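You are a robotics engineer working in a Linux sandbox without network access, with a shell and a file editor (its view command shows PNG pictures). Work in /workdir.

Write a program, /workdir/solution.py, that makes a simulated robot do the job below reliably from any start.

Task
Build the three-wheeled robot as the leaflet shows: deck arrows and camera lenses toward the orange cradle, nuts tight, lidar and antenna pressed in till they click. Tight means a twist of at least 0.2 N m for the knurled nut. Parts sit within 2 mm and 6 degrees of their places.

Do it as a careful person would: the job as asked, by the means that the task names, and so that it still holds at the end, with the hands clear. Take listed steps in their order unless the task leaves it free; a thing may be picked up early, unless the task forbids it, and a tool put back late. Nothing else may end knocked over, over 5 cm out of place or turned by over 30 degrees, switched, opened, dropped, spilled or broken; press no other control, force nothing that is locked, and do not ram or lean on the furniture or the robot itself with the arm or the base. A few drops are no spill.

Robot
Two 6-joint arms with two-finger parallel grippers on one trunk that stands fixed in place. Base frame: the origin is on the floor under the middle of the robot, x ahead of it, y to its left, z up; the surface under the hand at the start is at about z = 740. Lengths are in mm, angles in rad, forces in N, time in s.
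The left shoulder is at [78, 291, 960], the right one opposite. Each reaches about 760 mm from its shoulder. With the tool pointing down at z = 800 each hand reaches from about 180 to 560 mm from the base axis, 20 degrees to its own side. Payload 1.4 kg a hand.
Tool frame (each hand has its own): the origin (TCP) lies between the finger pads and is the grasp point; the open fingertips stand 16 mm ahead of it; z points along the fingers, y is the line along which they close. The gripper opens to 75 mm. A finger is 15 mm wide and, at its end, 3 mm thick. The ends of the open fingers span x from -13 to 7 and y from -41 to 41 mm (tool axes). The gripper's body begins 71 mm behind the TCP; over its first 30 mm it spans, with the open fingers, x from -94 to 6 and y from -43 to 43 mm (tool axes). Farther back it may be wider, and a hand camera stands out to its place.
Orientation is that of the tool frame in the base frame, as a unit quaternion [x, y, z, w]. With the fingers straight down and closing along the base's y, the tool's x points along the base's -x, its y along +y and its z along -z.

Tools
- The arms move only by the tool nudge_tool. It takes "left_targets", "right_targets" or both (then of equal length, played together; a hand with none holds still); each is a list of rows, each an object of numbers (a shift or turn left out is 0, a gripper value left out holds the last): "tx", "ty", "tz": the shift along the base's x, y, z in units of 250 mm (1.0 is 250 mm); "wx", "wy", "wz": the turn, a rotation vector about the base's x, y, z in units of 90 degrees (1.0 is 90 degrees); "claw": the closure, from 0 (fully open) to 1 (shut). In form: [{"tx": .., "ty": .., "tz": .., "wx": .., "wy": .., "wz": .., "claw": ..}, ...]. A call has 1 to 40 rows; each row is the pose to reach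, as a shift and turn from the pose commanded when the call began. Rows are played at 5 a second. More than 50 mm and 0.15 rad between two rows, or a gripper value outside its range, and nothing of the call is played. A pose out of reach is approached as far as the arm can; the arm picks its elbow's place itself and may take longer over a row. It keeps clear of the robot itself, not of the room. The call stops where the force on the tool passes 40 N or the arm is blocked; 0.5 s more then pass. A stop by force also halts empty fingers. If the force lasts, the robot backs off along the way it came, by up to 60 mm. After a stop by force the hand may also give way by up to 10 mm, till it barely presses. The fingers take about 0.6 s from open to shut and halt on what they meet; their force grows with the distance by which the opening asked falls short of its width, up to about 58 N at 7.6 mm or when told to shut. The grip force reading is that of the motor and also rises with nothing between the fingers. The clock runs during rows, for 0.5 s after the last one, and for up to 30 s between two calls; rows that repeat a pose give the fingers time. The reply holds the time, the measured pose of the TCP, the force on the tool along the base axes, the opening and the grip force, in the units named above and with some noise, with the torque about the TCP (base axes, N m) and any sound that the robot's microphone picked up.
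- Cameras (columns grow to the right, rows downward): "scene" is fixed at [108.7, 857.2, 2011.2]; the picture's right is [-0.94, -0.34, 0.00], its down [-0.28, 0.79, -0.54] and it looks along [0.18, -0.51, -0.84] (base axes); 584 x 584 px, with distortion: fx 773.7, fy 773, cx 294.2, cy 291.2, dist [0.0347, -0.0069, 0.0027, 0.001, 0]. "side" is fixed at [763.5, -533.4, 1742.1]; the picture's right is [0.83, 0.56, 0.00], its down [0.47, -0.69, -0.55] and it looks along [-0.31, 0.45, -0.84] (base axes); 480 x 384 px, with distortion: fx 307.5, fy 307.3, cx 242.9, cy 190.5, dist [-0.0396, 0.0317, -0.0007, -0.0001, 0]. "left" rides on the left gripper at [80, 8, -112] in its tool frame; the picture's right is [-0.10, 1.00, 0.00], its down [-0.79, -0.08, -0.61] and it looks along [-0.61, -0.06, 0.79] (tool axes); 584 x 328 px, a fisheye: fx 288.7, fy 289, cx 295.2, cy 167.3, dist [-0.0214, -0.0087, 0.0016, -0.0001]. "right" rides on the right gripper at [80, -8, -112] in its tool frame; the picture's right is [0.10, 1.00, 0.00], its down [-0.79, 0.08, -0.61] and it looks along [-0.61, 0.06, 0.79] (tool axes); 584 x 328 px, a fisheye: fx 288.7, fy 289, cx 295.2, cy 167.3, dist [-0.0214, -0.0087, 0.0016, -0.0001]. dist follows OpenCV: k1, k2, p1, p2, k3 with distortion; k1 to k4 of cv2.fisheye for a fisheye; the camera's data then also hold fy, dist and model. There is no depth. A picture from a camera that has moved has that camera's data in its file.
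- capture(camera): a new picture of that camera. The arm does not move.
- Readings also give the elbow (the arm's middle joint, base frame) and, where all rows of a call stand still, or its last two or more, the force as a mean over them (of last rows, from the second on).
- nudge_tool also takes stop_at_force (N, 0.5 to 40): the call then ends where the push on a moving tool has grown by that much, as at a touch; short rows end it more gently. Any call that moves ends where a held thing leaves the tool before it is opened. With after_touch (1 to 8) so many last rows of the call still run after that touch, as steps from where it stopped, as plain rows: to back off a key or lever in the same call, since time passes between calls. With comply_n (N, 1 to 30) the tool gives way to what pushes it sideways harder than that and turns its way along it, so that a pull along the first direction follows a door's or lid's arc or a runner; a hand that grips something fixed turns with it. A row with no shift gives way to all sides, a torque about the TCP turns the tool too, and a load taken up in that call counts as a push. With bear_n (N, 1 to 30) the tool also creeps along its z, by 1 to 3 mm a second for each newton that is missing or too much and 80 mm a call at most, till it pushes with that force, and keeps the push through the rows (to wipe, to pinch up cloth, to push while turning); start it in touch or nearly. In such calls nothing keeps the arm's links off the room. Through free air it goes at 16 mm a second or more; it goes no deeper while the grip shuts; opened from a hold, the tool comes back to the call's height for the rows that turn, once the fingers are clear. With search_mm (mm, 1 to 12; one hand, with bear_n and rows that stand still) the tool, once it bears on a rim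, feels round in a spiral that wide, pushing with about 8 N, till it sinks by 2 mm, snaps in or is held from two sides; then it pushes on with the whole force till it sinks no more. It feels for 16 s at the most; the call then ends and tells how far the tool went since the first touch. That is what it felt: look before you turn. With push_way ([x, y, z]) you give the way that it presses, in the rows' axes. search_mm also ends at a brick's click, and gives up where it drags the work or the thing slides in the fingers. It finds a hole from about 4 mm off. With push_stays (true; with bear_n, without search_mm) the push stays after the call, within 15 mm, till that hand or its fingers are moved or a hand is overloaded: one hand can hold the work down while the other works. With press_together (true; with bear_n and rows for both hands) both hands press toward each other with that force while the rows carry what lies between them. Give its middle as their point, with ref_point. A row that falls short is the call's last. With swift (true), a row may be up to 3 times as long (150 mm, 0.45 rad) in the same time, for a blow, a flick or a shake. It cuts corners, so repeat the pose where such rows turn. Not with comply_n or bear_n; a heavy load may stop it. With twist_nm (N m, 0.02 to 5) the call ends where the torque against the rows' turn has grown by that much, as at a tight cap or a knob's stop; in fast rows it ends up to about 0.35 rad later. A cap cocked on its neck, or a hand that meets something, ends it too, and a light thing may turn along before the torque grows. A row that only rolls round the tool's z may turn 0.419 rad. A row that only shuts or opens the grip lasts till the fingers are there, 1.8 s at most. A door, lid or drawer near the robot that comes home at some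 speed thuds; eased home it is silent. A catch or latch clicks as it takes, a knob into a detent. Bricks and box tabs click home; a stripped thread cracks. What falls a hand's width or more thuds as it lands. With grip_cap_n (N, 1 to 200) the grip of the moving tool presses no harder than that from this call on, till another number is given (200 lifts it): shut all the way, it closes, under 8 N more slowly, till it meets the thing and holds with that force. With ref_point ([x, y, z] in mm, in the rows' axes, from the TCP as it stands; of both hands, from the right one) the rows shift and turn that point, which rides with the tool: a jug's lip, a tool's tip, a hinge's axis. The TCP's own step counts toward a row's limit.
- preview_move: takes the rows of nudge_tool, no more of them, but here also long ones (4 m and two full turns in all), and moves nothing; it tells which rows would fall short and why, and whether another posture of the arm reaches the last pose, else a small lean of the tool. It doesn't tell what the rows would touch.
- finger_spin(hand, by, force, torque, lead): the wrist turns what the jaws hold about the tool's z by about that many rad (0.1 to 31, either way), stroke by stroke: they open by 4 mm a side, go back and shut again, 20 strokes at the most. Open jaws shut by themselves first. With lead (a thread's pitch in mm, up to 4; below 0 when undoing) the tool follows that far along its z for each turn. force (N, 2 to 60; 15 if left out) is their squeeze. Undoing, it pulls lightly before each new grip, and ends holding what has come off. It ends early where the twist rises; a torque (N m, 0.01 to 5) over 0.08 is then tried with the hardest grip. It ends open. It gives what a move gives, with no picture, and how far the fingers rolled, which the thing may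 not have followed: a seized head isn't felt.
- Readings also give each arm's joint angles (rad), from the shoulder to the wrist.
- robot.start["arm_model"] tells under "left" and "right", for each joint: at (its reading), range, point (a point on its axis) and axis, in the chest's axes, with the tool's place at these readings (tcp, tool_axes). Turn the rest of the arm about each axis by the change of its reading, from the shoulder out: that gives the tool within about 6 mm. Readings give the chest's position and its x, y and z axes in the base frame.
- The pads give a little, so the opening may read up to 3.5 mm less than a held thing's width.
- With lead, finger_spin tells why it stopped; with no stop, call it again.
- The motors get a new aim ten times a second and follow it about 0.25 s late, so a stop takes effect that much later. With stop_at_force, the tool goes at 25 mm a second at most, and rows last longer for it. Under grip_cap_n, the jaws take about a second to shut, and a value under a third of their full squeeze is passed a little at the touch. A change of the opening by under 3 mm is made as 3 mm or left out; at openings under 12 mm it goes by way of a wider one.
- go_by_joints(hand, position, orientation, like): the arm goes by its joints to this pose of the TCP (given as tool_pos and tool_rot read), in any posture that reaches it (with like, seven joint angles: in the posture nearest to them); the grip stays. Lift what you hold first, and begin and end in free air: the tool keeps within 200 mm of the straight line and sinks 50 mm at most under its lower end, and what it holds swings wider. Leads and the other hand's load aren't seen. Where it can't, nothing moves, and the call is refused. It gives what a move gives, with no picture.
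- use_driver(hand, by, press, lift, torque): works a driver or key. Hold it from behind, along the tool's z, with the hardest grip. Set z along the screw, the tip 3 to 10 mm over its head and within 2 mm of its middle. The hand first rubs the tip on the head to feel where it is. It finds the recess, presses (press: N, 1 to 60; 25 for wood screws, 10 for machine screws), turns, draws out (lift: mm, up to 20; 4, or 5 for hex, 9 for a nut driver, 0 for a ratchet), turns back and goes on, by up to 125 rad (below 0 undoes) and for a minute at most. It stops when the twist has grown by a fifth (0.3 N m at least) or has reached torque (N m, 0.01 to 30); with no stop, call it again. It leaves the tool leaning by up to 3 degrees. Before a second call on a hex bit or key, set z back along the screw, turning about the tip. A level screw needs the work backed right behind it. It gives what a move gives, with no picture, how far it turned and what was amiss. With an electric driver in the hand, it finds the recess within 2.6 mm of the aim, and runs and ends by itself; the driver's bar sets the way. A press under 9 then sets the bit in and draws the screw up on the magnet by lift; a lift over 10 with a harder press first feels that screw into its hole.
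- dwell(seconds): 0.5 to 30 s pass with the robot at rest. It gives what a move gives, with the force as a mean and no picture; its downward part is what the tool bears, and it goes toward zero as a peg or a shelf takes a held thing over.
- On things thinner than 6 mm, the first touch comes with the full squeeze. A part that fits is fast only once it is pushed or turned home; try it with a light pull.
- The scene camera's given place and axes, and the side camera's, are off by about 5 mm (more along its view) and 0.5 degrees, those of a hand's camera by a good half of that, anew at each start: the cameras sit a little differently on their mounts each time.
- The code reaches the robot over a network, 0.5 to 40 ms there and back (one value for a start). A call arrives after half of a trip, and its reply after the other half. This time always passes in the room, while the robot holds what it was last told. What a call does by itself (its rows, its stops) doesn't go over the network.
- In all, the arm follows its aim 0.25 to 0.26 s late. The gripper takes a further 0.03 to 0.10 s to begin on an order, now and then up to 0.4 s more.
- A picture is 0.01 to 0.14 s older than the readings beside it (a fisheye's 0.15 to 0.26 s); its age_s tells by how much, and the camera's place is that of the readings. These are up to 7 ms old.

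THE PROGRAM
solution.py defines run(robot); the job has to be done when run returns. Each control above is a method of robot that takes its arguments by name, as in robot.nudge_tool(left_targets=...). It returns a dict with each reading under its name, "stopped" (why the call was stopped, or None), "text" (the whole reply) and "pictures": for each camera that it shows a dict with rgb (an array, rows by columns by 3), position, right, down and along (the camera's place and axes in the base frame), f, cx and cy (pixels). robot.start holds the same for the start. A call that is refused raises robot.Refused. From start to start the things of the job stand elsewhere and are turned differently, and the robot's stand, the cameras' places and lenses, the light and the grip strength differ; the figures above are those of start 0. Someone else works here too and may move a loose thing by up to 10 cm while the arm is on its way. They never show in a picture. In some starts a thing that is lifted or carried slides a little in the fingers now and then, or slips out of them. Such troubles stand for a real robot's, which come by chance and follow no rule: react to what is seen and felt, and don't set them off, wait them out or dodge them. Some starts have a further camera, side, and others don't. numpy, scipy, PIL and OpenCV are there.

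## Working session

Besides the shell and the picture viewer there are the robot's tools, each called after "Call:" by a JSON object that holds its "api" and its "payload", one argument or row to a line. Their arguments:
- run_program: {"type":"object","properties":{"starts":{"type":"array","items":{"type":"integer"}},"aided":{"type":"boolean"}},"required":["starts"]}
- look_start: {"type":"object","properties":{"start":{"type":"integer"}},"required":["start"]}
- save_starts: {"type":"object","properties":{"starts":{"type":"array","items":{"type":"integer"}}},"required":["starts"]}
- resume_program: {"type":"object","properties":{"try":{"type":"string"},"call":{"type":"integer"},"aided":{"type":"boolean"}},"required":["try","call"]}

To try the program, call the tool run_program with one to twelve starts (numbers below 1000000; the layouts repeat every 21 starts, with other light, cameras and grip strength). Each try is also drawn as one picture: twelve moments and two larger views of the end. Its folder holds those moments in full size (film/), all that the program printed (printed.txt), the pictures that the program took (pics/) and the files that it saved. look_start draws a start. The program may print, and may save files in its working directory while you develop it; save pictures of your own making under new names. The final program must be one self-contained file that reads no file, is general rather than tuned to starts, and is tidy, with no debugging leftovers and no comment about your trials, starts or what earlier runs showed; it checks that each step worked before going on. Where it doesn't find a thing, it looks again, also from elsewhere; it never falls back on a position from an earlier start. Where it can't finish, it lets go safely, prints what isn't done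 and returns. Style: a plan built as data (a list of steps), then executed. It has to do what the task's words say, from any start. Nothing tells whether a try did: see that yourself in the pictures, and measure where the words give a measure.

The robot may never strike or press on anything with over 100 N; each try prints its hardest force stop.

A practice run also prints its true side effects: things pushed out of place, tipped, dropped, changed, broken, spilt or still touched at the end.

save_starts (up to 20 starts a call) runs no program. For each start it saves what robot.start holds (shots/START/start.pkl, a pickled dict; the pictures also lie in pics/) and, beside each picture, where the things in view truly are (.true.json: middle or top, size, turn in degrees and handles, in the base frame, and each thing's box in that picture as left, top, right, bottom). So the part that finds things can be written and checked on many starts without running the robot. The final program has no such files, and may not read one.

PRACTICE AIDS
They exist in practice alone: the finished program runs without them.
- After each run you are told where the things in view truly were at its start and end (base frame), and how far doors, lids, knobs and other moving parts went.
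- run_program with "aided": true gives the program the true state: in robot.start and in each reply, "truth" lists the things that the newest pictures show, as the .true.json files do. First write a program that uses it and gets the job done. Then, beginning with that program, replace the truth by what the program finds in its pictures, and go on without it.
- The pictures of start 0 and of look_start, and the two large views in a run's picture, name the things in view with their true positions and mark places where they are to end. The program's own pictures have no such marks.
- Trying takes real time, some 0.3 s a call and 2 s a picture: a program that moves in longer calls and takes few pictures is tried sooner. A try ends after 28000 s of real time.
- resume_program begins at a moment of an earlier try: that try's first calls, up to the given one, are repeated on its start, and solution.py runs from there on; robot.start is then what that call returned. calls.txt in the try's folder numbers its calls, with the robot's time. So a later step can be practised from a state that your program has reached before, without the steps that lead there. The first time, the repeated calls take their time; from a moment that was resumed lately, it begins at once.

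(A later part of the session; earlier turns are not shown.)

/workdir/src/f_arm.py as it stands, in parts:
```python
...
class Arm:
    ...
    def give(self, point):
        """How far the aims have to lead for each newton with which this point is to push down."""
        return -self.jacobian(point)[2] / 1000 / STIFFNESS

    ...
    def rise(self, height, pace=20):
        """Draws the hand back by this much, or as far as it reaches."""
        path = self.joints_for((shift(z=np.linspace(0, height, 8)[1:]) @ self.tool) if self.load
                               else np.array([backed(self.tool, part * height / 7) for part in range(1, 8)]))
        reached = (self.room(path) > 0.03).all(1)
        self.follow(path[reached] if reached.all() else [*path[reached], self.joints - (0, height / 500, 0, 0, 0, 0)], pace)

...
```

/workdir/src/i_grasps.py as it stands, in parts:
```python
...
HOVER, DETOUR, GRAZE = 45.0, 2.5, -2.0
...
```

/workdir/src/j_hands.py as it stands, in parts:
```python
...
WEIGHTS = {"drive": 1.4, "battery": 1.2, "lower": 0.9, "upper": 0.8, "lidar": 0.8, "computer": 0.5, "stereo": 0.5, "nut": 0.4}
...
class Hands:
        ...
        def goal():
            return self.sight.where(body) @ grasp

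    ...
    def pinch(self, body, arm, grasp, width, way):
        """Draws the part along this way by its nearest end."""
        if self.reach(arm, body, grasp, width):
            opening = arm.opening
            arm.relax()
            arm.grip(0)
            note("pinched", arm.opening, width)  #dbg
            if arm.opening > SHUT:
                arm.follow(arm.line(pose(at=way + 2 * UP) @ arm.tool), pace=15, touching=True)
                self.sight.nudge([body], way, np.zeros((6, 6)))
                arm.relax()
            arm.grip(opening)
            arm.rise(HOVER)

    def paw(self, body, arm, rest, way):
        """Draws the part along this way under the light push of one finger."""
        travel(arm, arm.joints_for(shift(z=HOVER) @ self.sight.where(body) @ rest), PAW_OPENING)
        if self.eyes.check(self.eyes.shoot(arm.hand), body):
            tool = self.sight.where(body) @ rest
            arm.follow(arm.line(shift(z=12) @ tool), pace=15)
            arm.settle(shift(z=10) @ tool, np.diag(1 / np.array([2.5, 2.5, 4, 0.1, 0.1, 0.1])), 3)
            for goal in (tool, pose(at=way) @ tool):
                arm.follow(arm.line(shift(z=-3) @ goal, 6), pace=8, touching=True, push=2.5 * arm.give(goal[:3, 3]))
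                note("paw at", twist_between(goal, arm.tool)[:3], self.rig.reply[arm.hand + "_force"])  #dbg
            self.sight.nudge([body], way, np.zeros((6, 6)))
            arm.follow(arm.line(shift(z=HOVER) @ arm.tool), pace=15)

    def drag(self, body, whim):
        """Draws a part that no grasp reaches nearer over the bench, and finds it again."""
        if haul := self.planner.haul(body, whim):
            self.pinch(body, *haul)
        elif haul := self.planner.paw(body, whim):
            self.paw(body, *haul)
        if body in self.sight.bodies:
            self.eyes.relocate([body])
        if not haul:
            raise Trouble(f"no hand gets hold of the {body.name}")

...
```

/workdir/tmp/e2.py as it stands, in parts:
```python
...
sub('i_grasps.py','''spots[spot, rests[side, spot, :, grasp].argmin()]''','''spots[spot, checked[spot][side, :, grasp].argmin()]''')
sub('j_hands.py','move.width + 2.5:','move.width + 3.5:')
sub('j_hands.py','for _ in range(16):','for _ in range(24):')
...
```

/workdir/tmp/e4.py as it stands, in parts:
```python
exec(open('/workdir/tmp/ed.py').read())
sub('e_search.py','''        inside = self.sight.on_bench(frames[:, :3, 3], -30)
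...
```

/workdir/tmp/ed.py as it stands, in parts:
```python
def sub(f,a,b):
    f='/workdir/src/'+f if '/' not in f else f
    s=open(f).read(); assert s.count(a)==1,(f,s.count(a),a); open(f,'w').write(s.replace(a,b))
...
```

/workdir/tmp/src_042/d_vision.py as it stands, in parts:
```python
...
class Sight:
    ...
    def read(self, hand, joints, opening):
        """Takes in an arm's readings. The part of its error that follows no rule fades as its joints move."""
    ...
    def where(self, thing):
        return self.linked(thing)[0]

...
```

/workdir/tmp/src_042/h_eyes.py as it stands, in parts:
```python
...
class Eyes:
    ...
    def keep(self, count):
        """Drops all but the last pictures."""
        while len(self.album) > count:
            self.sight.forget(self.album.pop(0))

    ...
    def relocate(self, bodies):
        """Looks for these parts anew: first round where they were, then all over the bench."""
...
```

```bash
cd /workdir && cat src/i_grasps.py
```

```text
# ---------------------------------------------------------------- grasps and moves

HOVER, DETOUR, GRAZE = 45.0, 2.5, -2.0
NUT_WIDTH, NUT_FREE, NUT_LIFT = 26.2, 37.5, 5.3
ACROSS = turn("z", np.pi / 2)
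PAD = np.array([(4.9, 13.3), (-3.6, 13.3), (-22, -8), (4.9, -8)])
LOW_BALLS = np.array([(82, 0, -115, 18), (5, 0, 14.5, 1.5), (-3, 0, 14.5, 1.5), (-85, 0, -66, 14), (-44, 0, -165, 35)])
PINCHES = turn("y", np.pi - radians(np.arange(42, 63, 2))) @ shift(4.6, 0, -14.3)
# Tool poses of a hand that lies on its side, from the point on which the back of its lower fingertip rests.
PAW_OPENING = 56.0
PAWS = np.array([turn("y", np.pi - lean) @ turn("z", side * np.pi / 2) @ shift(-1, side * (PAW_OPENING / 2 + 2.5), -15.5)
                 for lean in radians(np.arange(50, 81, 5)) for side in (-1, 1)])
# Tool poses from a nut's foot, with the pads centred on the knurl and the fingertips just above the deck.
TWIRLS = np.array([shift(-4.3, 0, 4.5 + 16 * np.cos(lean) + 6.6 * np.sin(lean)) @ turn("y", np.pi - lean)
                   for lean in radians(np.arange(0, 61, 7.5))])

# Pairs of faces that the pads can take: the frame between them, whose y is the line of closing, then their
# distance and their half sizes along x and z. A cylinder is touched along a line, so one half size is 0.
HANDLES = {
    "drive": [(np.eye(4), 35.1, 13.5, 14.4),
              *((shift(30.8) @ turn("x", radians(roll)), 54, 9.5, 0) for roll in range(-45, 46, 9))],
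    "short": [(np.eye(4), 14, 0, 15), (SIDES[0], 30, 5, 5)],
    "long": [(np.eye(4), 14, 0, 25), (SIDES[0], 50, 5, 5)],
    "lower": [(shift(-8.1, 0, 10) @ ACROSS, 42.4, 39, 6), (shift(52.1, 0, 7.5) @ ACROSS, 40.4, 31, 3.5),
              (shift(52.1, 0, 7.5), 62.4, 20, 3.5), *((shift(-8.1, y, 10), 2.3, 12, 6) for y in (-38.1, 38.1))],
    "upper": [*((shift(z=10.5) @ way, 37, 0, 6.5) for way in ROUND[:12]), (shift(57.9, 0, 7.5) @ ACROSS, 30.3, 36, 3.5)],
    "nut": [(shift(z=11.65), NUT_WIDTH, 0, 5.3)],
    "battery": [(shift(z=15) @ ACROSS, 35.3, 35.5, 15), (shift(z=15), 71, 17.6, 15)],
    "computer": [(shift(z=8.35) @ ACROSS, 33, 27.6, 8.35), (shift(z=8.35), 55.2, 16.5, 8.35)],
    "stereo": [(shift(z=14) @ ACROSS, 22.6, 14, 14), (shift(z=14), 64.6, 11.3, 14)],
    "lidar": [(shift(z=32.8), 46.2, 0, 10.5)],
    "antenna": [(shift(z=48), 8.3, 0, 20)],
}


class Grasps:
    """The tool poses, in a part's frame, at which the pads hold it firmly and nothing else of the hand touches it."""

    def __init__(self, kind):
        shape, found, pad = SHAPES[kind], [], ConvexHull(PAD).equations
        leans = turn("y", np.pi + radians(np.arange(-135, 136, 7.5)))
        for frame, width, half_x, half_z in HANDLES[kind]:
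            face = np.array([(x, 0, z) for x in np.arange(-half_x, half_x + 0.1, 1.5) for z in np.arange(-half_z, half_z + 0.1, 0.5)])
            heights = np.linspace(-half_z, half_z, 2 * int(half_z / 6) + 3) if half_z else [0]
            anchors = [(0, 0, z) for z in heights] + [(x, 0, half_z / 2) for x in (5 - half_x, half_x - 5) if half_x > 15]
            depths = shift(z=[-4.5, -8, -11.5] if half_x * half_z == 0 else [-7.5, -11])
            for depth, anchor in itertools.product(depths, pose(at=anchors)):
                tools = (anchor @ leans[:, None] @ HALF_TURNS @ depth).reshape(-1, 4, 4)
                points = carry(inverse(tools), face)[..., ::2]
                touch = (points @ pad[:, :2].T + pad[:, 2] < 0).all(-1)[..., None]
                count = touch.sum(1) + 1e-6
                middle = (points * touch).sum(1) / count
                extent = np.sqrt(((points - middle[:, None]) ** 2 * touch).sum((1, 2)) / count[:, 0])
                tools = frame @ tools
                balls = placed(tools, hand_balls("left", width + 5))
                gap = (shape.distance(balls[..., :3].reshape(-1, 3)).reshape(len(tools), -1) - balls[..., 3]).min(1)
                lever = norm(tools[:, :3, 3] + 7 * tools[:, :3, 2] - shape.middle, axis=1)
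                cost = ((3.5 / np.maximum(extent, 0.1)) ** 2 + (lever / 40) ** 2 + (max(width - 55, 0) / 9) ** 2
                        + 2 * (width < 6) + 2 * abs(frame[2, 1]) + 0.7 * (half_z == 0))
                found += [(tools[k], width, cost[k]) for k in np.flatnonzero((extent > 1.9) & (gap > 0.5))]
        tools, widths, costs = (np.array(column) for column in zip(*found))
        signs = ((KINDS[kind].turns[:, None] @ tools) * np.sqrt(np.arange(2, 18)).reshape(4, 4)).sum((2, 3)).min(0)
        unlike = np.unique(signs.round(5), return_index=True)[1]
        self.tools, self.widths, self.costs = tools[unlike], widths[unlike], costs[unlike]


@dataclass
class Move:
    """One pick and one put of a part: at its seat if final, else on the bench."""
    arm: Arm
    grasp: np.ndarray
    width: float
    target: np.ndarray
    final: bool
    cost: float


@dataclass
class Stroke:
    """A turn of the hand round a nut: its first pose from the nut's foot, the angle, and where on that it comes down.

    On the way back the open fingers are lifted so as to pass over whatever stands beside the nut.
    """
    arm: Arm
    first: np.ndarray
    span: float
    entry: float
    lift: float


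class Planner:
    """Chooses hand and grasp for taking a part to its seat, or to a spot on the bench from which that is easier."""

    def __init__(self, rig):
        self.rig, self.sight, self.grasps = rig, rig.sight, {kind: Grasps(kind) for kind in HANDLES}

    def costs(self, body, frames, grasps, widths, rise=HOVER, careful=True, stretch=8):
        """For each arm, part frame and grasp, how awkward it is to come down on the part from that far above."""
        tools = frames[:, None] @ grasps
        low = (tools[..., 2, :] @ np.c_[LOW_BALLS[:, :3], np.ones(len(LOW_BALLS))].T - LOW_BALLS[:, 3]).min(-1)
        index = np.nonzero((low > BENCH + GRAZE) & (tools[..., 2, 2] < 0.05) & (abs(tools[..., 2, 1]) < 0.7))
        costs = np.full((2, *tools.shape[:2]), np.inf)
        for arm, cost in zip(self.rig.arms.values(), costs):
            ends = arm.joints_for(shift(z=[0, rise])[:, None] @ tools[index])
            cost[index] = arm.strain(ends).mean(0) + 0.8 * (1 + tools[index][:, 2, 2]) + 2 * tools[index][:, 2, 1] ** 2
            elbow = np.nan_to_num(ends[..., 2]).min(0)
            cost[index] += stretch * (np.maximum(1.05 - elbow, 0) ** 2 + np.maximum(1.4 - elbow, 0) ** 2 / 25)
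            if careful:
                space, gaps = Space(arm, skip=[body]), np.where(np.isfinite(cost), FAR, GRAZE)
                for height, width in itertools.product(rise * np.linspace(0, 1, 3 + int(rise / 40)) ** 1.5, set(widths)):
                    open_ = np.argwhere((gaps > GRAZE) & (widths == width))
                    for first in range(0, len(open_), 250):
                        chunk = tuple(open_[first:first + 250].T)
                        found = space.clearance(arm.joints_for(backed(tools[chunk], height)), min(width + 7, OPEN), loaded=False)
                        gaps[chunk] = np.minimum(gaps[chunk], np.nan_to_num(found, nan=GRAZE))
                cost += np.where(gaps > GRAZE, np.maximum(6 - gaps, 0) ** 2 / 14 + 8 * np.maximum(1 - gaps, 0), np.inf)
        return costs

    def stances(self, body):
        """The ways to put the part on the bench: upright, and also on its nearest side if it is not upright now."""
        known, frame = KINDS[body.kind], self.sight.where(body)
        stances = ROUND[:max(len(ROUND) // len(known.turns), 1)] @ known.stances[0]
        if body.kind not in DECKS and (frame @ known.turns)[:, 2, 2].max() < 0.7:
            side = max(SIDES, key=lambda side: side[2, :3] @ frame[2, :3] - np.ptp(body.shape.corners @ side[2, :3]) / 100)
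            stances = np.concatenate([stances, ROUND[::3] @ side])
        stances = stances @ shift(*-body.shape.middle)
        return shift(z=-carry(stances, body.shape.corners)[..., 2].min(1)) @ stances

    def spots(self, body):
        """Part frames at free places, indexed by place and stance, then by turns that don't matter; and their costs."""
        sight, shape, turns, stances = self.sight, body.shape, KINDS[body.kind].turns, self.stances(body)
        places = np.mgrid[215:620:13, -600:600:13, BENCH:BENCH + 1].reshape(3, -1).T + np.r_[sight.random.uniform(0, 13, 2), 0]
        if body.kind in DECKS:
            places[:80] = carry(sight.station, DECK_RACKS.repeat(40, 0) + sight.random.uniform(-1, 1, (80, 3)) * (28, 24, 0))
        reach = norm(carry(stances, shape.edge_points)[..., :2], axis=2).max()
        disc = np.mgrid[-96:97:12, -96:97:12, 9:10].reshape(3, -1).T
        disc = np.vstack([disc[norm(disc[:, :2], axis=1) < reach], *carry(ROUND, [(reach, 0, 9), (reach, 0, 60)])])
        balls = placed(pose(at=places), np.c_[disc, np.zeros(len(disc))])
        room = Space(self.rig.arms["left"], skip=[body]).gaps(balls, floor=1).min(1)
        room[:80] *= 2 if body.kind in DECKS else 1
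        room[~sight.on_bench(places, reach + 25)] = 0
        far = np.array([norm((places - arm_base(hand))[:, :2], axis=1) for hand in HANDS])
        chosen, free = [], room > 6.5
        for distance in [far.max(0), *far] * 6:
            if free.any():
                chosen.append(np.where(free, abs(distance - 400) / 10 - np.minimum(room, 25), np.inf).argmin())
                free &= norm(places - places[chosen[-1]], axis=1) > 30 + 3 * len(chosen)
        frames = pose(at=places[chosen])[:, None, None] @ stances[:, None] @ turns
        return frames.reshape(-1, len(turns), 4, 4), np.repeat(np.maximum(25 - room[chosen], 0) / 15, len(stances))

    def plan(self, body, seats, seat_costs, rise, whim):
        """The first move of the cheapest way to any of these seat frames; None if there is no way from where it is.

        The costs of the picks are blurred by the whim, so that a further try is not the same as the last.
        """
        grasps, turns = self.grasps[body.kind], KINDS[body.kind].turns
        picks = self.costs(body, self.sight.where(body) @ turns, grasps.tools, grasps.widths)
        picks += whim * self.sight.random.random(picks.shape) + whim * self.sight.random.random((2, 1, 1))
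        puts = self.costs(body, seats, grasps.tools, grasps.widths, rise, stretch=50) + seat_costs[..., None]
        ranks = [(costs.min((0, 1)) + grasps.costs) for costs in (picks, puts)]
        if not np.isfinite(ranks[0]).any():
            return None
        chosen = np.unique([np.argsort(rank)[:150] for rank in (*ranks, (picks.min(1) + puts.min(1)).min(0) + grasps.costs)])
        picks, puts, effort = picks[..., chosen], puts[..., chosen], grasps.costs[chosen]
        tools, widths = grasps.tools[chosen], grasps.widths[chosen]
        taken, seated = picks.min(1) + effort, puts.min(1)
        onward = seated
        if (taken + seated).min() >= ranks[0].min() + ranks[1].min() + DETOUR:
            spots, spot_costs = self.spots(body)
            rests, checked = np.zeros((2, len(spots), len(chosen))), {}
            for spot, frames in enumerate(spots):
                rests[:, spot] = self.costs(body, frames, tools, widths, careful=False).min(1)
            while len(spots):
                onward = seated
                for _ in range(2):
                    values = (rests + (onward + effort)[:, None]).min((0, 2)) + spot_costs + DETOUR
                    detours = rests + values[:, None]
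                    onward = np.minimum(seated, detours.min(1))
                side, grasp = np.unravel_index((taken + onward).argmin(), taken.shape)
                spot = detours[side, :, grasp].argmin()
                if spot in checked or seated[side, grasp] <= onward[side, grasp]:
                    break
                checked[spot] = self.costs(body, spots[spot], tools, widths)
                rests[:, spot] = checked[spot].min(1)
        total = taken + onward
        note("plan", body.kind, "direct", (taken + seated).min(), "best", total.min(), "pick", ranks[0].min(), "seat", ranks[1].min())  #dbg
        if not np.isfinite(total).any():
            return None
        side, grasp = np.unravel_index(total.argmin(), total.shape)
        final = seated[side, grasp] <= onward[side, grasp]
        target = seats[puts[side, :, grasp].argmin()] if final else spots[spot, checked[spot][side, :, grasp].argmin()]
        spun = turns[picks[side, :, grasp].argmin()]
        return Move(self.rig.arms[HANDS[side]], spun @ tools[grasp], widths[grasp], target @ inverse(spun), final, total.min())

    def stroke(self, body, seat, whim):
        """A long and easy clockwise turn of the nut, in which no joint with play turns back; the whim makes it another one."""
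        frames, arms = pose(at=seat[:3, 3]) @ np.tile(ROUND[::-1], (2, 1, 1)), list(self.rig.arms.values())
        starts, turns, returns, entries = (
            self.costs(body, shift(z=lift) @ frames, TWIRLS, np.full(len(TWIRLS), width), rise, stretch=stretch)
            for lift, width, rise, stretch in ((0, NUT_FREE - 1, 8, 0), (0, NUT_WIDTH - 5, 8, 100),
                                               (NUT_LIFT, NUT_FREE - 6, 8, 100), (NUT_LIFT, NUT_FREE - 6, HOVER + 8, 8)))
        rolls = np.array([arm.joints_for(frames[:, None] @ TWIRLS)[..., 5] for arm in arms])
        costs = np.where(abs(rolls) < 1.27, (turns + returns) / 2, np.inf) + 30 * (TWIRLS[:, 2, 2] > -0.68)
        costs += whim * self.sight.random.random((2, 1, len(TWIRLS)))
        best = np.inf, None
        for count in range(2, 11 - 2 * whim):
            start, whole, downs = (sliding_window_view(part, count + 1, 1) for part in (np.minimum(starts, 30), costs, entries))
            downs = downs + abs(np.arange(count + 1) - count / 2) / 2
            effort = (start[..., :3].mean(-1) + whole.mean(-1) + downs.min(-1) / 4 + 7) / count
            choice = np.unravel_index(effort.argmin(), effort.shape)
            if effort[choice] < best[0]:
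                best = effort[choice], (*choice, count * radians(15), downs[choice].argmin() * radians(15))
        if not best[1]:
            raise Trouble(f"no hand can turn the {body.name}")
        side, start, lean, span, entry = best[1]
        arm, first = arms[side], ROUND[-1 - start % len(ROUND)] @ TWIRLS[lean]
        postures = arm.joints_for(pose(at=seat[:3, 3]) @ turn("z", np.linspace(0, -span, 30)) @ first)
        gap = min(Space(arm, skip=[body]).clearance(postures, NUT_FREE + more, loaded=False).min() for more in (0, 4, 8))
        note("stroke cost", best[0], "start", starts[side, start:start + 3, lean], "whole", costs[side, start:start + int(span / 0.26) + 1, lean], gap)  #dbg
        return Stroke(arm, first, span, entry, NUT_LIFT * (gap < 2.5))

    def haul(self, body, whim):
        """The arm, a pinch that bites past the part's nearer flank however askew, its width, and a free way to drag it nearer."""
        frame, tools, sizes = self.sight.where(body), [], []
        points, middle = carry(frame, body.shape.edge_points), carry(frame, body.shape.middle)
        heights = BENCH + np.maximum(np.array([0.6, 0.75, 0.9]) * np.ptp(points[:, 2]), 13)
        for heading, bite, height in itertools.product(turn("z", radians(np.arange(-90, 91, 6))), (5, 7, 9, 12, 16), heights):
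            along, across = (points @ heading[:3, :2]).T
            tip = along[abs(across - (across.max() + across.min()) / 2) > np.ptp(across) / 2 - 0.7].min() + bite
            low, high = np.percentile(across[along < tip + 4], (0, 100))
            if high - low < OPEN - 7:
                tools += list(heading @ shift(tip, (low + high) / 2, height) @ PINCHES)
                sizes += [(4 * np.ceil((high - low) / 4), bite)] * len(PINCHES)
        tools, (widths, bites) = np.reshape(tools, (-1, 4, 4)), np.reshape(sizes, (-1, 2)).T
        costs = self.costs(body, UPRIGHT, tools, widths, stretch=2)[:, 0] + 120 / bites + (np.maximum(widths - 52, 0) / 7) ** 2
        if not np.isfinite(costs).any():
            return None
        side, best = np.unravel_index((costs + whim * self.sight.random.random(costs.shape)).argmin(), costs.shape)
        arm = self.rig.arms[HANDS[side]]
        ways, costs = self.ways(arm, body)
        stages = pose(at=ways[:, None] * np.linspace(0.25, 1, 4)[:, None]).reshape(-1, 4, 4)
        efforts = self.costs(body, stages, tools[[best]], widths[[best]], 10, stretch=0)[side].reshape(len(ways), -1)
        note("haul", arm.hand, "bite", bites[best], "width", widths[best], "lean", np.degrees(np.arccos(-tools[best][2, 2])), np.degrees(arm.joints_for(tools[best])))  #dbg
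        return arm, inverse(frame) @ tools[best], widths[best], ways[(costs + np.minimum(efforts, 100).mean(1)).argmin()]

    def ways(self, arm, body):
        """Ways over the bench that bring the part nearer to the arm, and their costs."""
        frame = self.sight.where(body)
        points, middle = carry(frame, body.shape.edge_points), carry(frame, body.shape.middle)
        out, ball = arm.outward(middle), np.r_[middle, norm((points - middle)[:, :2], axis=1).max()]
        ways = carry(turn("z", radians(np.arange(-75, 76, 15))), np.outer((-35, -55, -80), out)).reshape(-1, 3)
        stages = pose(at=ways[:, None] * np.linspace(0.25, 1, 4)[:, None])
        room = Space(arm, skip=[body]).gaps(placed(stages, ball[None]), floor=1)
        return ways, np.maximum(8 - room, 0).max((1, 2)) + ways @ out / 4

    def paw(self, body, whim):
        """The arm, a tool pose at which one finger rests on the part's top, and a free way to draw it nearer."""
        frame, choices = self.sight.where(body), []
        middle, top = carry(frame, body.shape.middle), carry(frame, body.shape.corners)[:, 2].max()
        for arm in self.rig.arms.values():
            out, (ways, costs), space = arm.outward(middle), self.ways(arm, body), Space(arm, skip=[body])
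            spots = [spot for spot in np.r_[middle[:2], top] - np.outer((0, 5, 10, 15), out)
                     if body.shape.distance(carry(inverse(frame), [spot - 3 * UP - 7 * out])) < 0.5] or [np.r_[middle[:2], top]]
            for spot, heading in itertools.product(spots, turn("z", np.arctan2(out[1], out[0]) + radians([-12, 0, 12]))):
                tools = pose(at=spot) @ heading @ PAWS
                for tool in tools[np.isfinite(arm.strain(arm.joints_for(tools)))]:
                    postures = arm.joints_for(pose(at=[[HOVER * UP, 0 * UP, way / 2, way] for way in ways]) @ tool)
                    gaps = np.nan_to_num(space.clearance(postures.reshape(-1, 6), PAW_OPENING), nan=GRAZE).reshape(len(ways), -1).min(1)
                    total = costs + arm.strain(postures).max(1) + np.where(gaps > 0, np.maximum(14 - gaps, 0) ** 2 / 8, np.inf)
                    total += norm((spot - middle)[:2]) / 10 + whim * self.sight.random.random()
                    choices.append((total.min(), arm, inverse(frame) @ tool, ways[total.argmin()]))
        cost, *choice = min(choices, key=lambda choice: choice[0], default=[np.inf])
        note("paw", cost, len(choices), choice and (choice[0].hand, np.degrees(choice[0].joints_for(frame @ choice[1])), choice[2]))  #dbg
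        return choice if np.isfinite(cost) else None

    def spot_for(self, arm):
        """Where the arm can set down what it holds."""
        body = arm.load
        spots, spot_costs = self.spots(body)
        frames, grasp = spots.reshape(-1, 4, 4), inverse(self.sight.belief.values[body])
        for careful in (True, False):
            costs = self.costs(body, frames, grasp[None], np.array([arm.opening]), careful=careful)[HANDS.index(arm.hand), :, 0]
            if np.isfinite(costs).any():
                return frames[(costs + spot_costs.repeat(spots.shape[1])).argmin()]
        raise Trouble(f"there is no place to set the {body.name} down")
```

```bash
cd /workdir && cat > tmp/e1.py <<'EOF'
exec(open('/workdir/tmp/ed.py').read())
sub('j_hands.py','''        if body in self.sight.bodies:
            self.eyes.relocate([body])
        if not haul:''','''        if body in self.sight.bodies:
            self.eyes.keep(0)
            self.eyes.relocate([body])
        if not haul:''')
sub('j_hands.py','''            tool = self.sight.where(body) @ rest
''','''            tool, force = self.sight.where(body) @ rest, 1 + 3.5 * WEIGHTS.get(body.kind, 0.2)
''')
sub('j_hands.py','push=2.5 * arm.give(goal[:3, 3])','push=force * arm.give(goal[:3, 3])')
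sub('j_hands.py','''                arm.rise(HOVER)
                self.eyes.relocate([body])
''','''                arm.rise(HOVER)
                self.eyes.keep(0)
                self.eyes.relocate([body])
''')
EOF
python tmp/e1.py; cat n; W=200 ./n 042_start267 "  see\|  rub\|checkpoint\|doubt\|TEXT" | tail -120
```

```text
#!/bin/bash
# n [run] [grep -v pattern]: short notes of a run
d=$(ls -d /workdir/runs/${1:-}* | tail -1); echo $d; grep -v " fit \|candidate\|found ${2:+\\|$2}" $d/notes.txt | sed 's/  */ /g' | cut -c1-${W:-200}
[501 880s] down [ -1.04 0.88 -83.95 0.33 0.67 0. ] 17.05 to 0.00 stride 30 lag [ 0.23 1.77 1.89 -1.29 -0.52 -0.84]
[502 883s] down [ -1.12 -0.84 -102.91 0.17 0.77 0. ] -1.91 to 0.00 stride 18.05 lag [-0.3 1.75 1.73 -1.17 -0.7 -0.61]
[508 889s] verify 0.88 [ 0.05 -0.13 0.28 -0.67 1.26 0. ] 0.89 [-0.66 -0.29 1.11 -0.99 2.5 0. ]
[508 889s] === STEP 5 short
[508 892s] plan short direct 1.26 best 1.26 pick 0.41 seat 0.74
[508 892s] move right 14 True [484.84 24.64 784.95] [ 19.64 31.16 142.37 -42.36 24.76 20.28] [45.58 45.11 98.51 -5.71 34.7 31.11]
[519 903s] pick miss [ 4.57 0.92 -3.54 0.09 0.34 -0.4 ] above 25.94 opening 30.00
[522 905s] TROUBLE the fingers do not get down beside the short spacer 
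[526 913s] plan short direct 1.91 best 1.91 pick 1.22 seat 0.75
[526 913s] move left 14 True [484.99 24.21 784.88] [-48.48 68.4 60.31 4.41 25.89 22.82] [-23.86 40.02 106.75 -5.8 38.17 36.34]
[534 924s] pick miss [ 1.17 -0.8 1.17 0.12 0.11 -0.17] above 25.96 opening 30.00
[536 925s] gripped 13.60 14 49.60
[544 940s] hover [-5.62 0.18 6.96 -2.17 -3.84 -0.01]
[548 944s] approach [-2.97 1.15 4.23 -2.42 -4.24 -0.01] lean [-2.43 -4.11 0. ]
[555 962s] down [ -1.7 0.82 -18.08 0.5 0.33 0. ] 82.92 to 0.00 stride 4 lag [ 0.31 1.52 -0.84 3.4 0.38 0.6 ]
[556 966s] down [ -1.74 -0.71 -32.42 0.45 0.42 0. ] 68.58 to 0.00 stride 8 lag [-0.25 1.6 1.28 1.3 0.27 -1.06]
[557 969s] down [ -1.82 1.04 -55.62 0.5 0.71 0. ] 45.38 to 0.00 stride 16 lag [ 0.23 1.33 1.57 1.03 0.25 -0.97]
[558 974s] down [ -2.05 -0.83 -92.35 0.54 0.84 0. ] 8.65 to 0.00 stride 30 lag [-0.2 1.34 1.74 0.73 -0.59 -0.81]
[559 977s] down [ -2.44 0.88 -103.69 0.24 0.85 0. ] -2.69 to 0.00 stride 9.65 lag [ 0.14 2.11 1.56 0.28 -0.06 -0.58]
[565 984s] verify 0.84 [ 0.09 -0.04 0.15 -0.19 0.63 0. ] 0.85 [-0.18 -0.09 0.5 -0.3 1.17 0. ]
[565 984s] === STEP 6 lower
[565 984s] plan lower direct 2.27 best 2.27 pick 1.19 seat 2.04
[565 984s] move left 42.40 True [517.96 81.22 799.95] [ 4.11 51.03 89.71 -4.48 6.94 6.97] [-19.27 50.67 73.38 38.36 42.17 63.55]
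[574 993s] pick miss [-0.6 -0.72 -0.38 0.03 -0.35 -0.12] above 16.80 opening 58.40
[576 995s] gripped 42.30 42.40 49.60
[584 1012s] hover [-6.97 0.81 6.49 0.33 1.35 0.16]
[588 1022s] approach [-2.8 -0.92 3.27 0.01 1.23 0.01] lean [-0. 1.16 0. ]
[598 1046s] down [ 0.23 -0.49 -12.92 -0.12 0.4 -0.04] 58.08 to 0.00 stride 14 lag [-0.34 -3.05 1.79 -2.23 -0.4 0.89]
[599 1050s] down [ -0.12 -1.45 -36.75 -0.17 -0.09 -0.38] 34.25 to 0.00 stride 28 lag [-0.23 1.2 0.91 -1.69 -0.36 0.6 ]
[600 1054s] down [ 0.21 0.32 -63.91 -0.25 0.11 0.21] 7.09 to 0.00 stride 30 lag [ 0.22 1.11 0.74 -1.25 -0.37 -0.65]
[601 1056s] down [ -0.1 -1.47 -70.93 -0.28 -0.07 -0.07] 0.07 to 0.00 stride 11.09 lag [-0.22 1.44 0.43 -1.14 -0.36 1.05]
[607 1062s] verify 0.78 [-0.73 0.37 -0.75 0.04 -0.17 0.06] 0.78 [-0.74 0.39 -0.85 0.03 -0.17 0.09]
[607 1063s] === STEP 7 computer
[607 1063s] plan computer direct 2.13 best 2.13 pick 0.39 seat 2.12
[607 1063s] move left 55.20 True [466.64 80.99 804.87] [12.45 43.99 92.85 35.95 0.92 8.5 ] [-27.77 48.95 67.72 57.55 -2.95 -27.71]
[614 1071s] pick miss [ 0.96 -0.57 2.15 0.19 -0.04 -0.13] above 16.44 opening 71.20
[617 1073s] gripped 54.90 55.20 50.40
[626 1096s] hover [-6.41 0.65 9.02 1.63 2.72 -0.05]
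[630 1102s] approach [-2.46 -0.26 3.73 1.81 3.05 0.03] lean [ 1.65 2.78 -0. ]
[636 1125s] down [-1.8 -0.45 -6.89 0.25 0.45 -0.02] 0.11 to 0.00 stride 6.21 lag [-0.22 -2.34 1.55 -1.95 -0.69 0.94]
[639 1130s] centre [-0.82 -0.99 -0.05 -0.44 0.52 -0.25]
[640 1135s] centred [-0.51 0.05 -0.13 -0.2 0.52 0.06]
[646 1142s] verify 0.76 [-0.63 -0.7 0.55 -0.68 0.78 -0.13] 0.77 [-0.63 -0.66 0.62 -0.49 0.84 0.08]
[646 1143s] === STEP 8 battery
[646 1143s] plan battery direct 1.51 best 1.51 pick 0.53 seat 1.16
[646 1143s] move left 35.30 True [526.62 82.01 804.67] [ 19.08 64.25 57.41 33.6 -29.41 -47.18] [-17.68 49.11 69.26 49.18 35.76 67.77]
[649 1147s] relocate (battery) ([595.26 541.94 740.7 ])
[655 1155s] plan battery direct 1.50 best 1.50 pick 0.52 seat 1.16
[655 1155s] move left 35.30 True [526.53 81.97 804.65] [ 19.21 64.17 57.37 33.82 -28.8 -47.18] [-17.7 49.05 69.38 49.1 35.77 67.72]
[662 1163s] pick miss [ 0.64 0.44 -0.02 0.06 -0.18 -0.04] above 18.78 opening 51.30
[664 1164s] gripped 35.70 35.30 50.40
[665 1166s] TROUBLE the left arm was stopped: stopped in row 10 (left hand): the held thing left the tool; the commanded pose is now the measured one 
[669 1171s] relocate (battery) ([603.62 542.61 788.55])
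[675 1180s] plan battery direct 2.09 best 2.09 pick 1.42 seat 1.16
[675 1180s] move left 35.30 True [526.66 82.02 804.66] [ 19.6 62.55 60.6 32.65 -28.51 -45.89] [-17.67 49.15 69.31 49.09 35.77 67.77]
[685 1190s] pick miss [ 2.69 1.61 1.69 -0.36 0.1 0.27] above 18.63 opening 51.30
[689 1192s] gripped 35.30 35.30 49.60
[697 1210s] hover [-6.44 0.37 9.19 1.42 3.25 0.12]
[701 1216s] approach [-2.74 0.89 5.2 1.6 2.96 0.28] lean [ 1.43 2.94 -0. ]
[709 1247s] down [-1.83 0.16 -8.18 0.22 -0.08 0.08] 3.82 to 0.00 stride 11.59 lag [ 0.36 -1.76 0.63 -1.91 1.65 0.95]
[716 1274s] down [ -1.29 0.3 -10.46 -0.01 0.02 0. ] 1.54 to 0.00 stride 6.30 lag [ 0.23 2.25 1.13 -1.19 0.63 0.8 ]
[719 1279s] centre [ 0.33 0.22 -3. 0.06 0.24 0.41]
[721 1292s] press 5 [526.59 90.35 844.8 ] F (-0.40 0.20 6.00) (-0.01 0.07 0.03) lag [ 0. 2.62 1.57 1.35 -2.06 -0.01] 0
[722 1295s] press 11 [525.42 91.65 839.82] F (2.20 -1.00 12.60) (0.09 0.09 0.04) lag [-0.03 4.44 2.21 3.11 -4.05 -0.02] 0
[725 1301s] pressed [ 0.79 -0.41 0.2 0.36 0.04 0.37]
[730 1308s] verify 0.75 [ 0.43 -0.96 -0.29 0.39 0.26 0.31] 0.75 [ 0.41 -1.53 -0.58 0.27 0.29 0.31]
[730 1309s] === STEP 9 long
[730 1311s] plan long direct 1.40 best 1.40 pick 0.33 seat 0.40
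[730 1311s] move right 14 True [585.4 81.21 828.94] [22.19 47.21 99.07 38.47 60.46 95.09] [ 33.54 54.99 75.83 -9.61 -10. -5.95]
[742 1325s] pick miss [ 5.79 -5.45 -3.76 0.37 0.11 -0.69] above 30.62 opening 30.00
[747 1329s] gripped 14.00 14 49.90
[755 1348s] hover [-4.19 -7.03 10.88 2.61 -2.42 -0. ]
[762 1356s] approach [ 0.25 5.55 10.76 3.89 -3.38 -0. ] lean [ 2.4 -4.13 -0. ]
[770 1378s] missed [ 5.59 0.8 1.64 2.89 -0.85 -0. ]
[775 1388s] hover [-1.34 -4.12 11.24 2.51 -3.35 -0. ]
[782 1396s] approach [ 1.38 3.56 3.73 2.89 -3.65 -0. ] lean [ 2.4 -4.13 -0. ]
[788 1409s] missed [ 4.63 0.66 0.81 3.18 -1.92 -0. ]
[793 1418s] hover [-2. -3.49 12.95 2.41 -3.39 -0. ]
[800 1426s] approach [ 0.2 2.88 4.72 2.65 -3.79 -0. ] lean [ 2.41 -4.12 -0. ]
[803 1437s] down [ -3.25 -1.76 -26.57 -1.34 2.61 0. ] 40.43 to 0.00 stride 4 lag [ 0.91 0.13 3.69 0.94 2.59 -0.7 ]
[804 1442s] down [ -3.11 -1.97 -34.42 -1.19 1.99 0. ] 32.58 to 0.00 stride 8 lag [ 0.77 -2.61 5.21 -3.59 2.05 -0.56]
[805 1449s] down [ -4.38 -1.43 -60.27 -1.27 2.72 0. ] 6.73 to 0.00 stride 16 lag [ 0.77 0.94 4.84 -2.86 1.98 0.7 ]
[806 1454s] down [ -1.86 -1.35 -70.13 -1.1 1.91 0. ] -3.13 to 0.00 stride 7.73 lag [ 0.79 1.45 5.33 -3.4 2.52 -0.62]
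[812 1466s] verify 0.83 [-0.31 -0.09 0. 1.14 1.3 0. ] 0.83 [-0.17 -0.25 -0.23 1.67 1.87 0. ]
[812 1467s] === STEP 10 long
[812 1473s] plan long direct 0.79 best 0.79 pick 0.33 seat 0.33
[812 1473s] move right 14 True [485.82 138.53 828.98] [ -8.02 25.66 150.59 -42.47 -26.75 -23.97] [45.85 49.19 83.2 -4.24 0.56 0.32]
[823 1486s] pick miss [34.85 20.53 -3.51 -1.98 4.11 2.11] above 37.00 opening 30.00
[826 1490s] TROUBLE the fingers do not get down beside the long spacer 
[830 1502s] plan long direct 1.14 best 1.14 pick 0.67 seat 0.33
[830 1502s] move right 14 True [486.27 138.55 828.98] [ 11.34 27.31 152.01 -46.9 24.74 19.72] [49.17 50.76 81.48 -2.34 14.85 11.77]
[833 1508s] relocate (long) ([ 420.33 -282.37 763.82])
[839 1521s] plan long direct 6.23 best 6.23 pick 4.36 seat 0.33
[839 1521s] move right 14 True [485.53 138.89 852.98] [-0.21 48.92 87.89 44.31 1.89 15.01] [ 60.51 64.02 88.16 -61.03 59.56 0.35]
[850 1534s] pick miss [10.13 0.14 5.72 0.31 0.45 0.11] above 16.73 opening 27.00
[853 1536s] TROUBLE the fingers do not get down beside the long spacer 
[856 1544s] plan long direct 7.63 best 7.63 pick 5.19 seat 0.33
[856 1544s] move right 14 True [485.4 138.69 840.99] [-1.43 50.19 85.62 45.28 -0.88 13.69] [ 60.78 63.88 88.46 -60.89 59.79 0.79]
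[867 1560s] pick miss [10.87 -0.37 6.89 0.17 0.56 -0.87] above 16.94 opening 23.00
[870 1563s] TROUBLE the fingers do not get down beside the long spacer 
[873 1584s] plan long direct 17.78 best 12.65 pick 6.92 seat 0.33
[873 1584s] move right 50 False [330.87 8.45 747.03] [ -8.41 39.55 105.81 35.67 -5.06 96.65] [42.69 44. 96.09 40.84 -0.14 87.69]
[884 1602s] pick miss [ -0.75 -10.62 5.86 0.7 0.12 -0.1 ] above 13.29 opening 66.00
[887 1605s] TROUBLE the fingers do not get down beside the long spacer 
[890 1628s] plan long direct 20.00 best 11.80 pick 6.07 seat 0.33
[890 1628s] move right 50 False [334.86 1.73 747.03] [ 3.5 41.01 100.67 37.59 -7.05 -71.3 ] [ 54.11 44.45 95.16 41.31 -0.36 -80.89]
[901 1646s] pick miss [ 1.45 9.72 7.28 0.07 -0. -1. ] above 13.16 opening 66.00
[904 1648s] TROUBLE the fingers do not get down beside the long spacer 
[907 1670s] plan long direct 15.36 best 10.59 pick 4.87 seat 0.33
[907 1670s] move right 50 False [332.5 2.24 747.03] [ 4.98 41.67 99.71 38.36 -4.67 -69.95] [41.87 43.45 97.19 40.36 -0.17 86.87]
[918 1688s] pick miss [-0.16 9.77 6.83 0.27 -0.16 -0.44] above 12.81 opening 66.00
[921 1690s] TROUBLE the fingers do not get down beside the long spacer 
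[921 1690s] Traceback (most recent call last):
 File "solution.py", line 2672, in run
 hands.place(todo[0])
 ~~~~~~~~~~~^^^^^^^^^
 File "solution.py", line 2644, in place
 raise Trouble(f"the {KINDS[step.kind].name} could not be fitted")
<run_path>.Trouble: the long spacer could not be fitted
```

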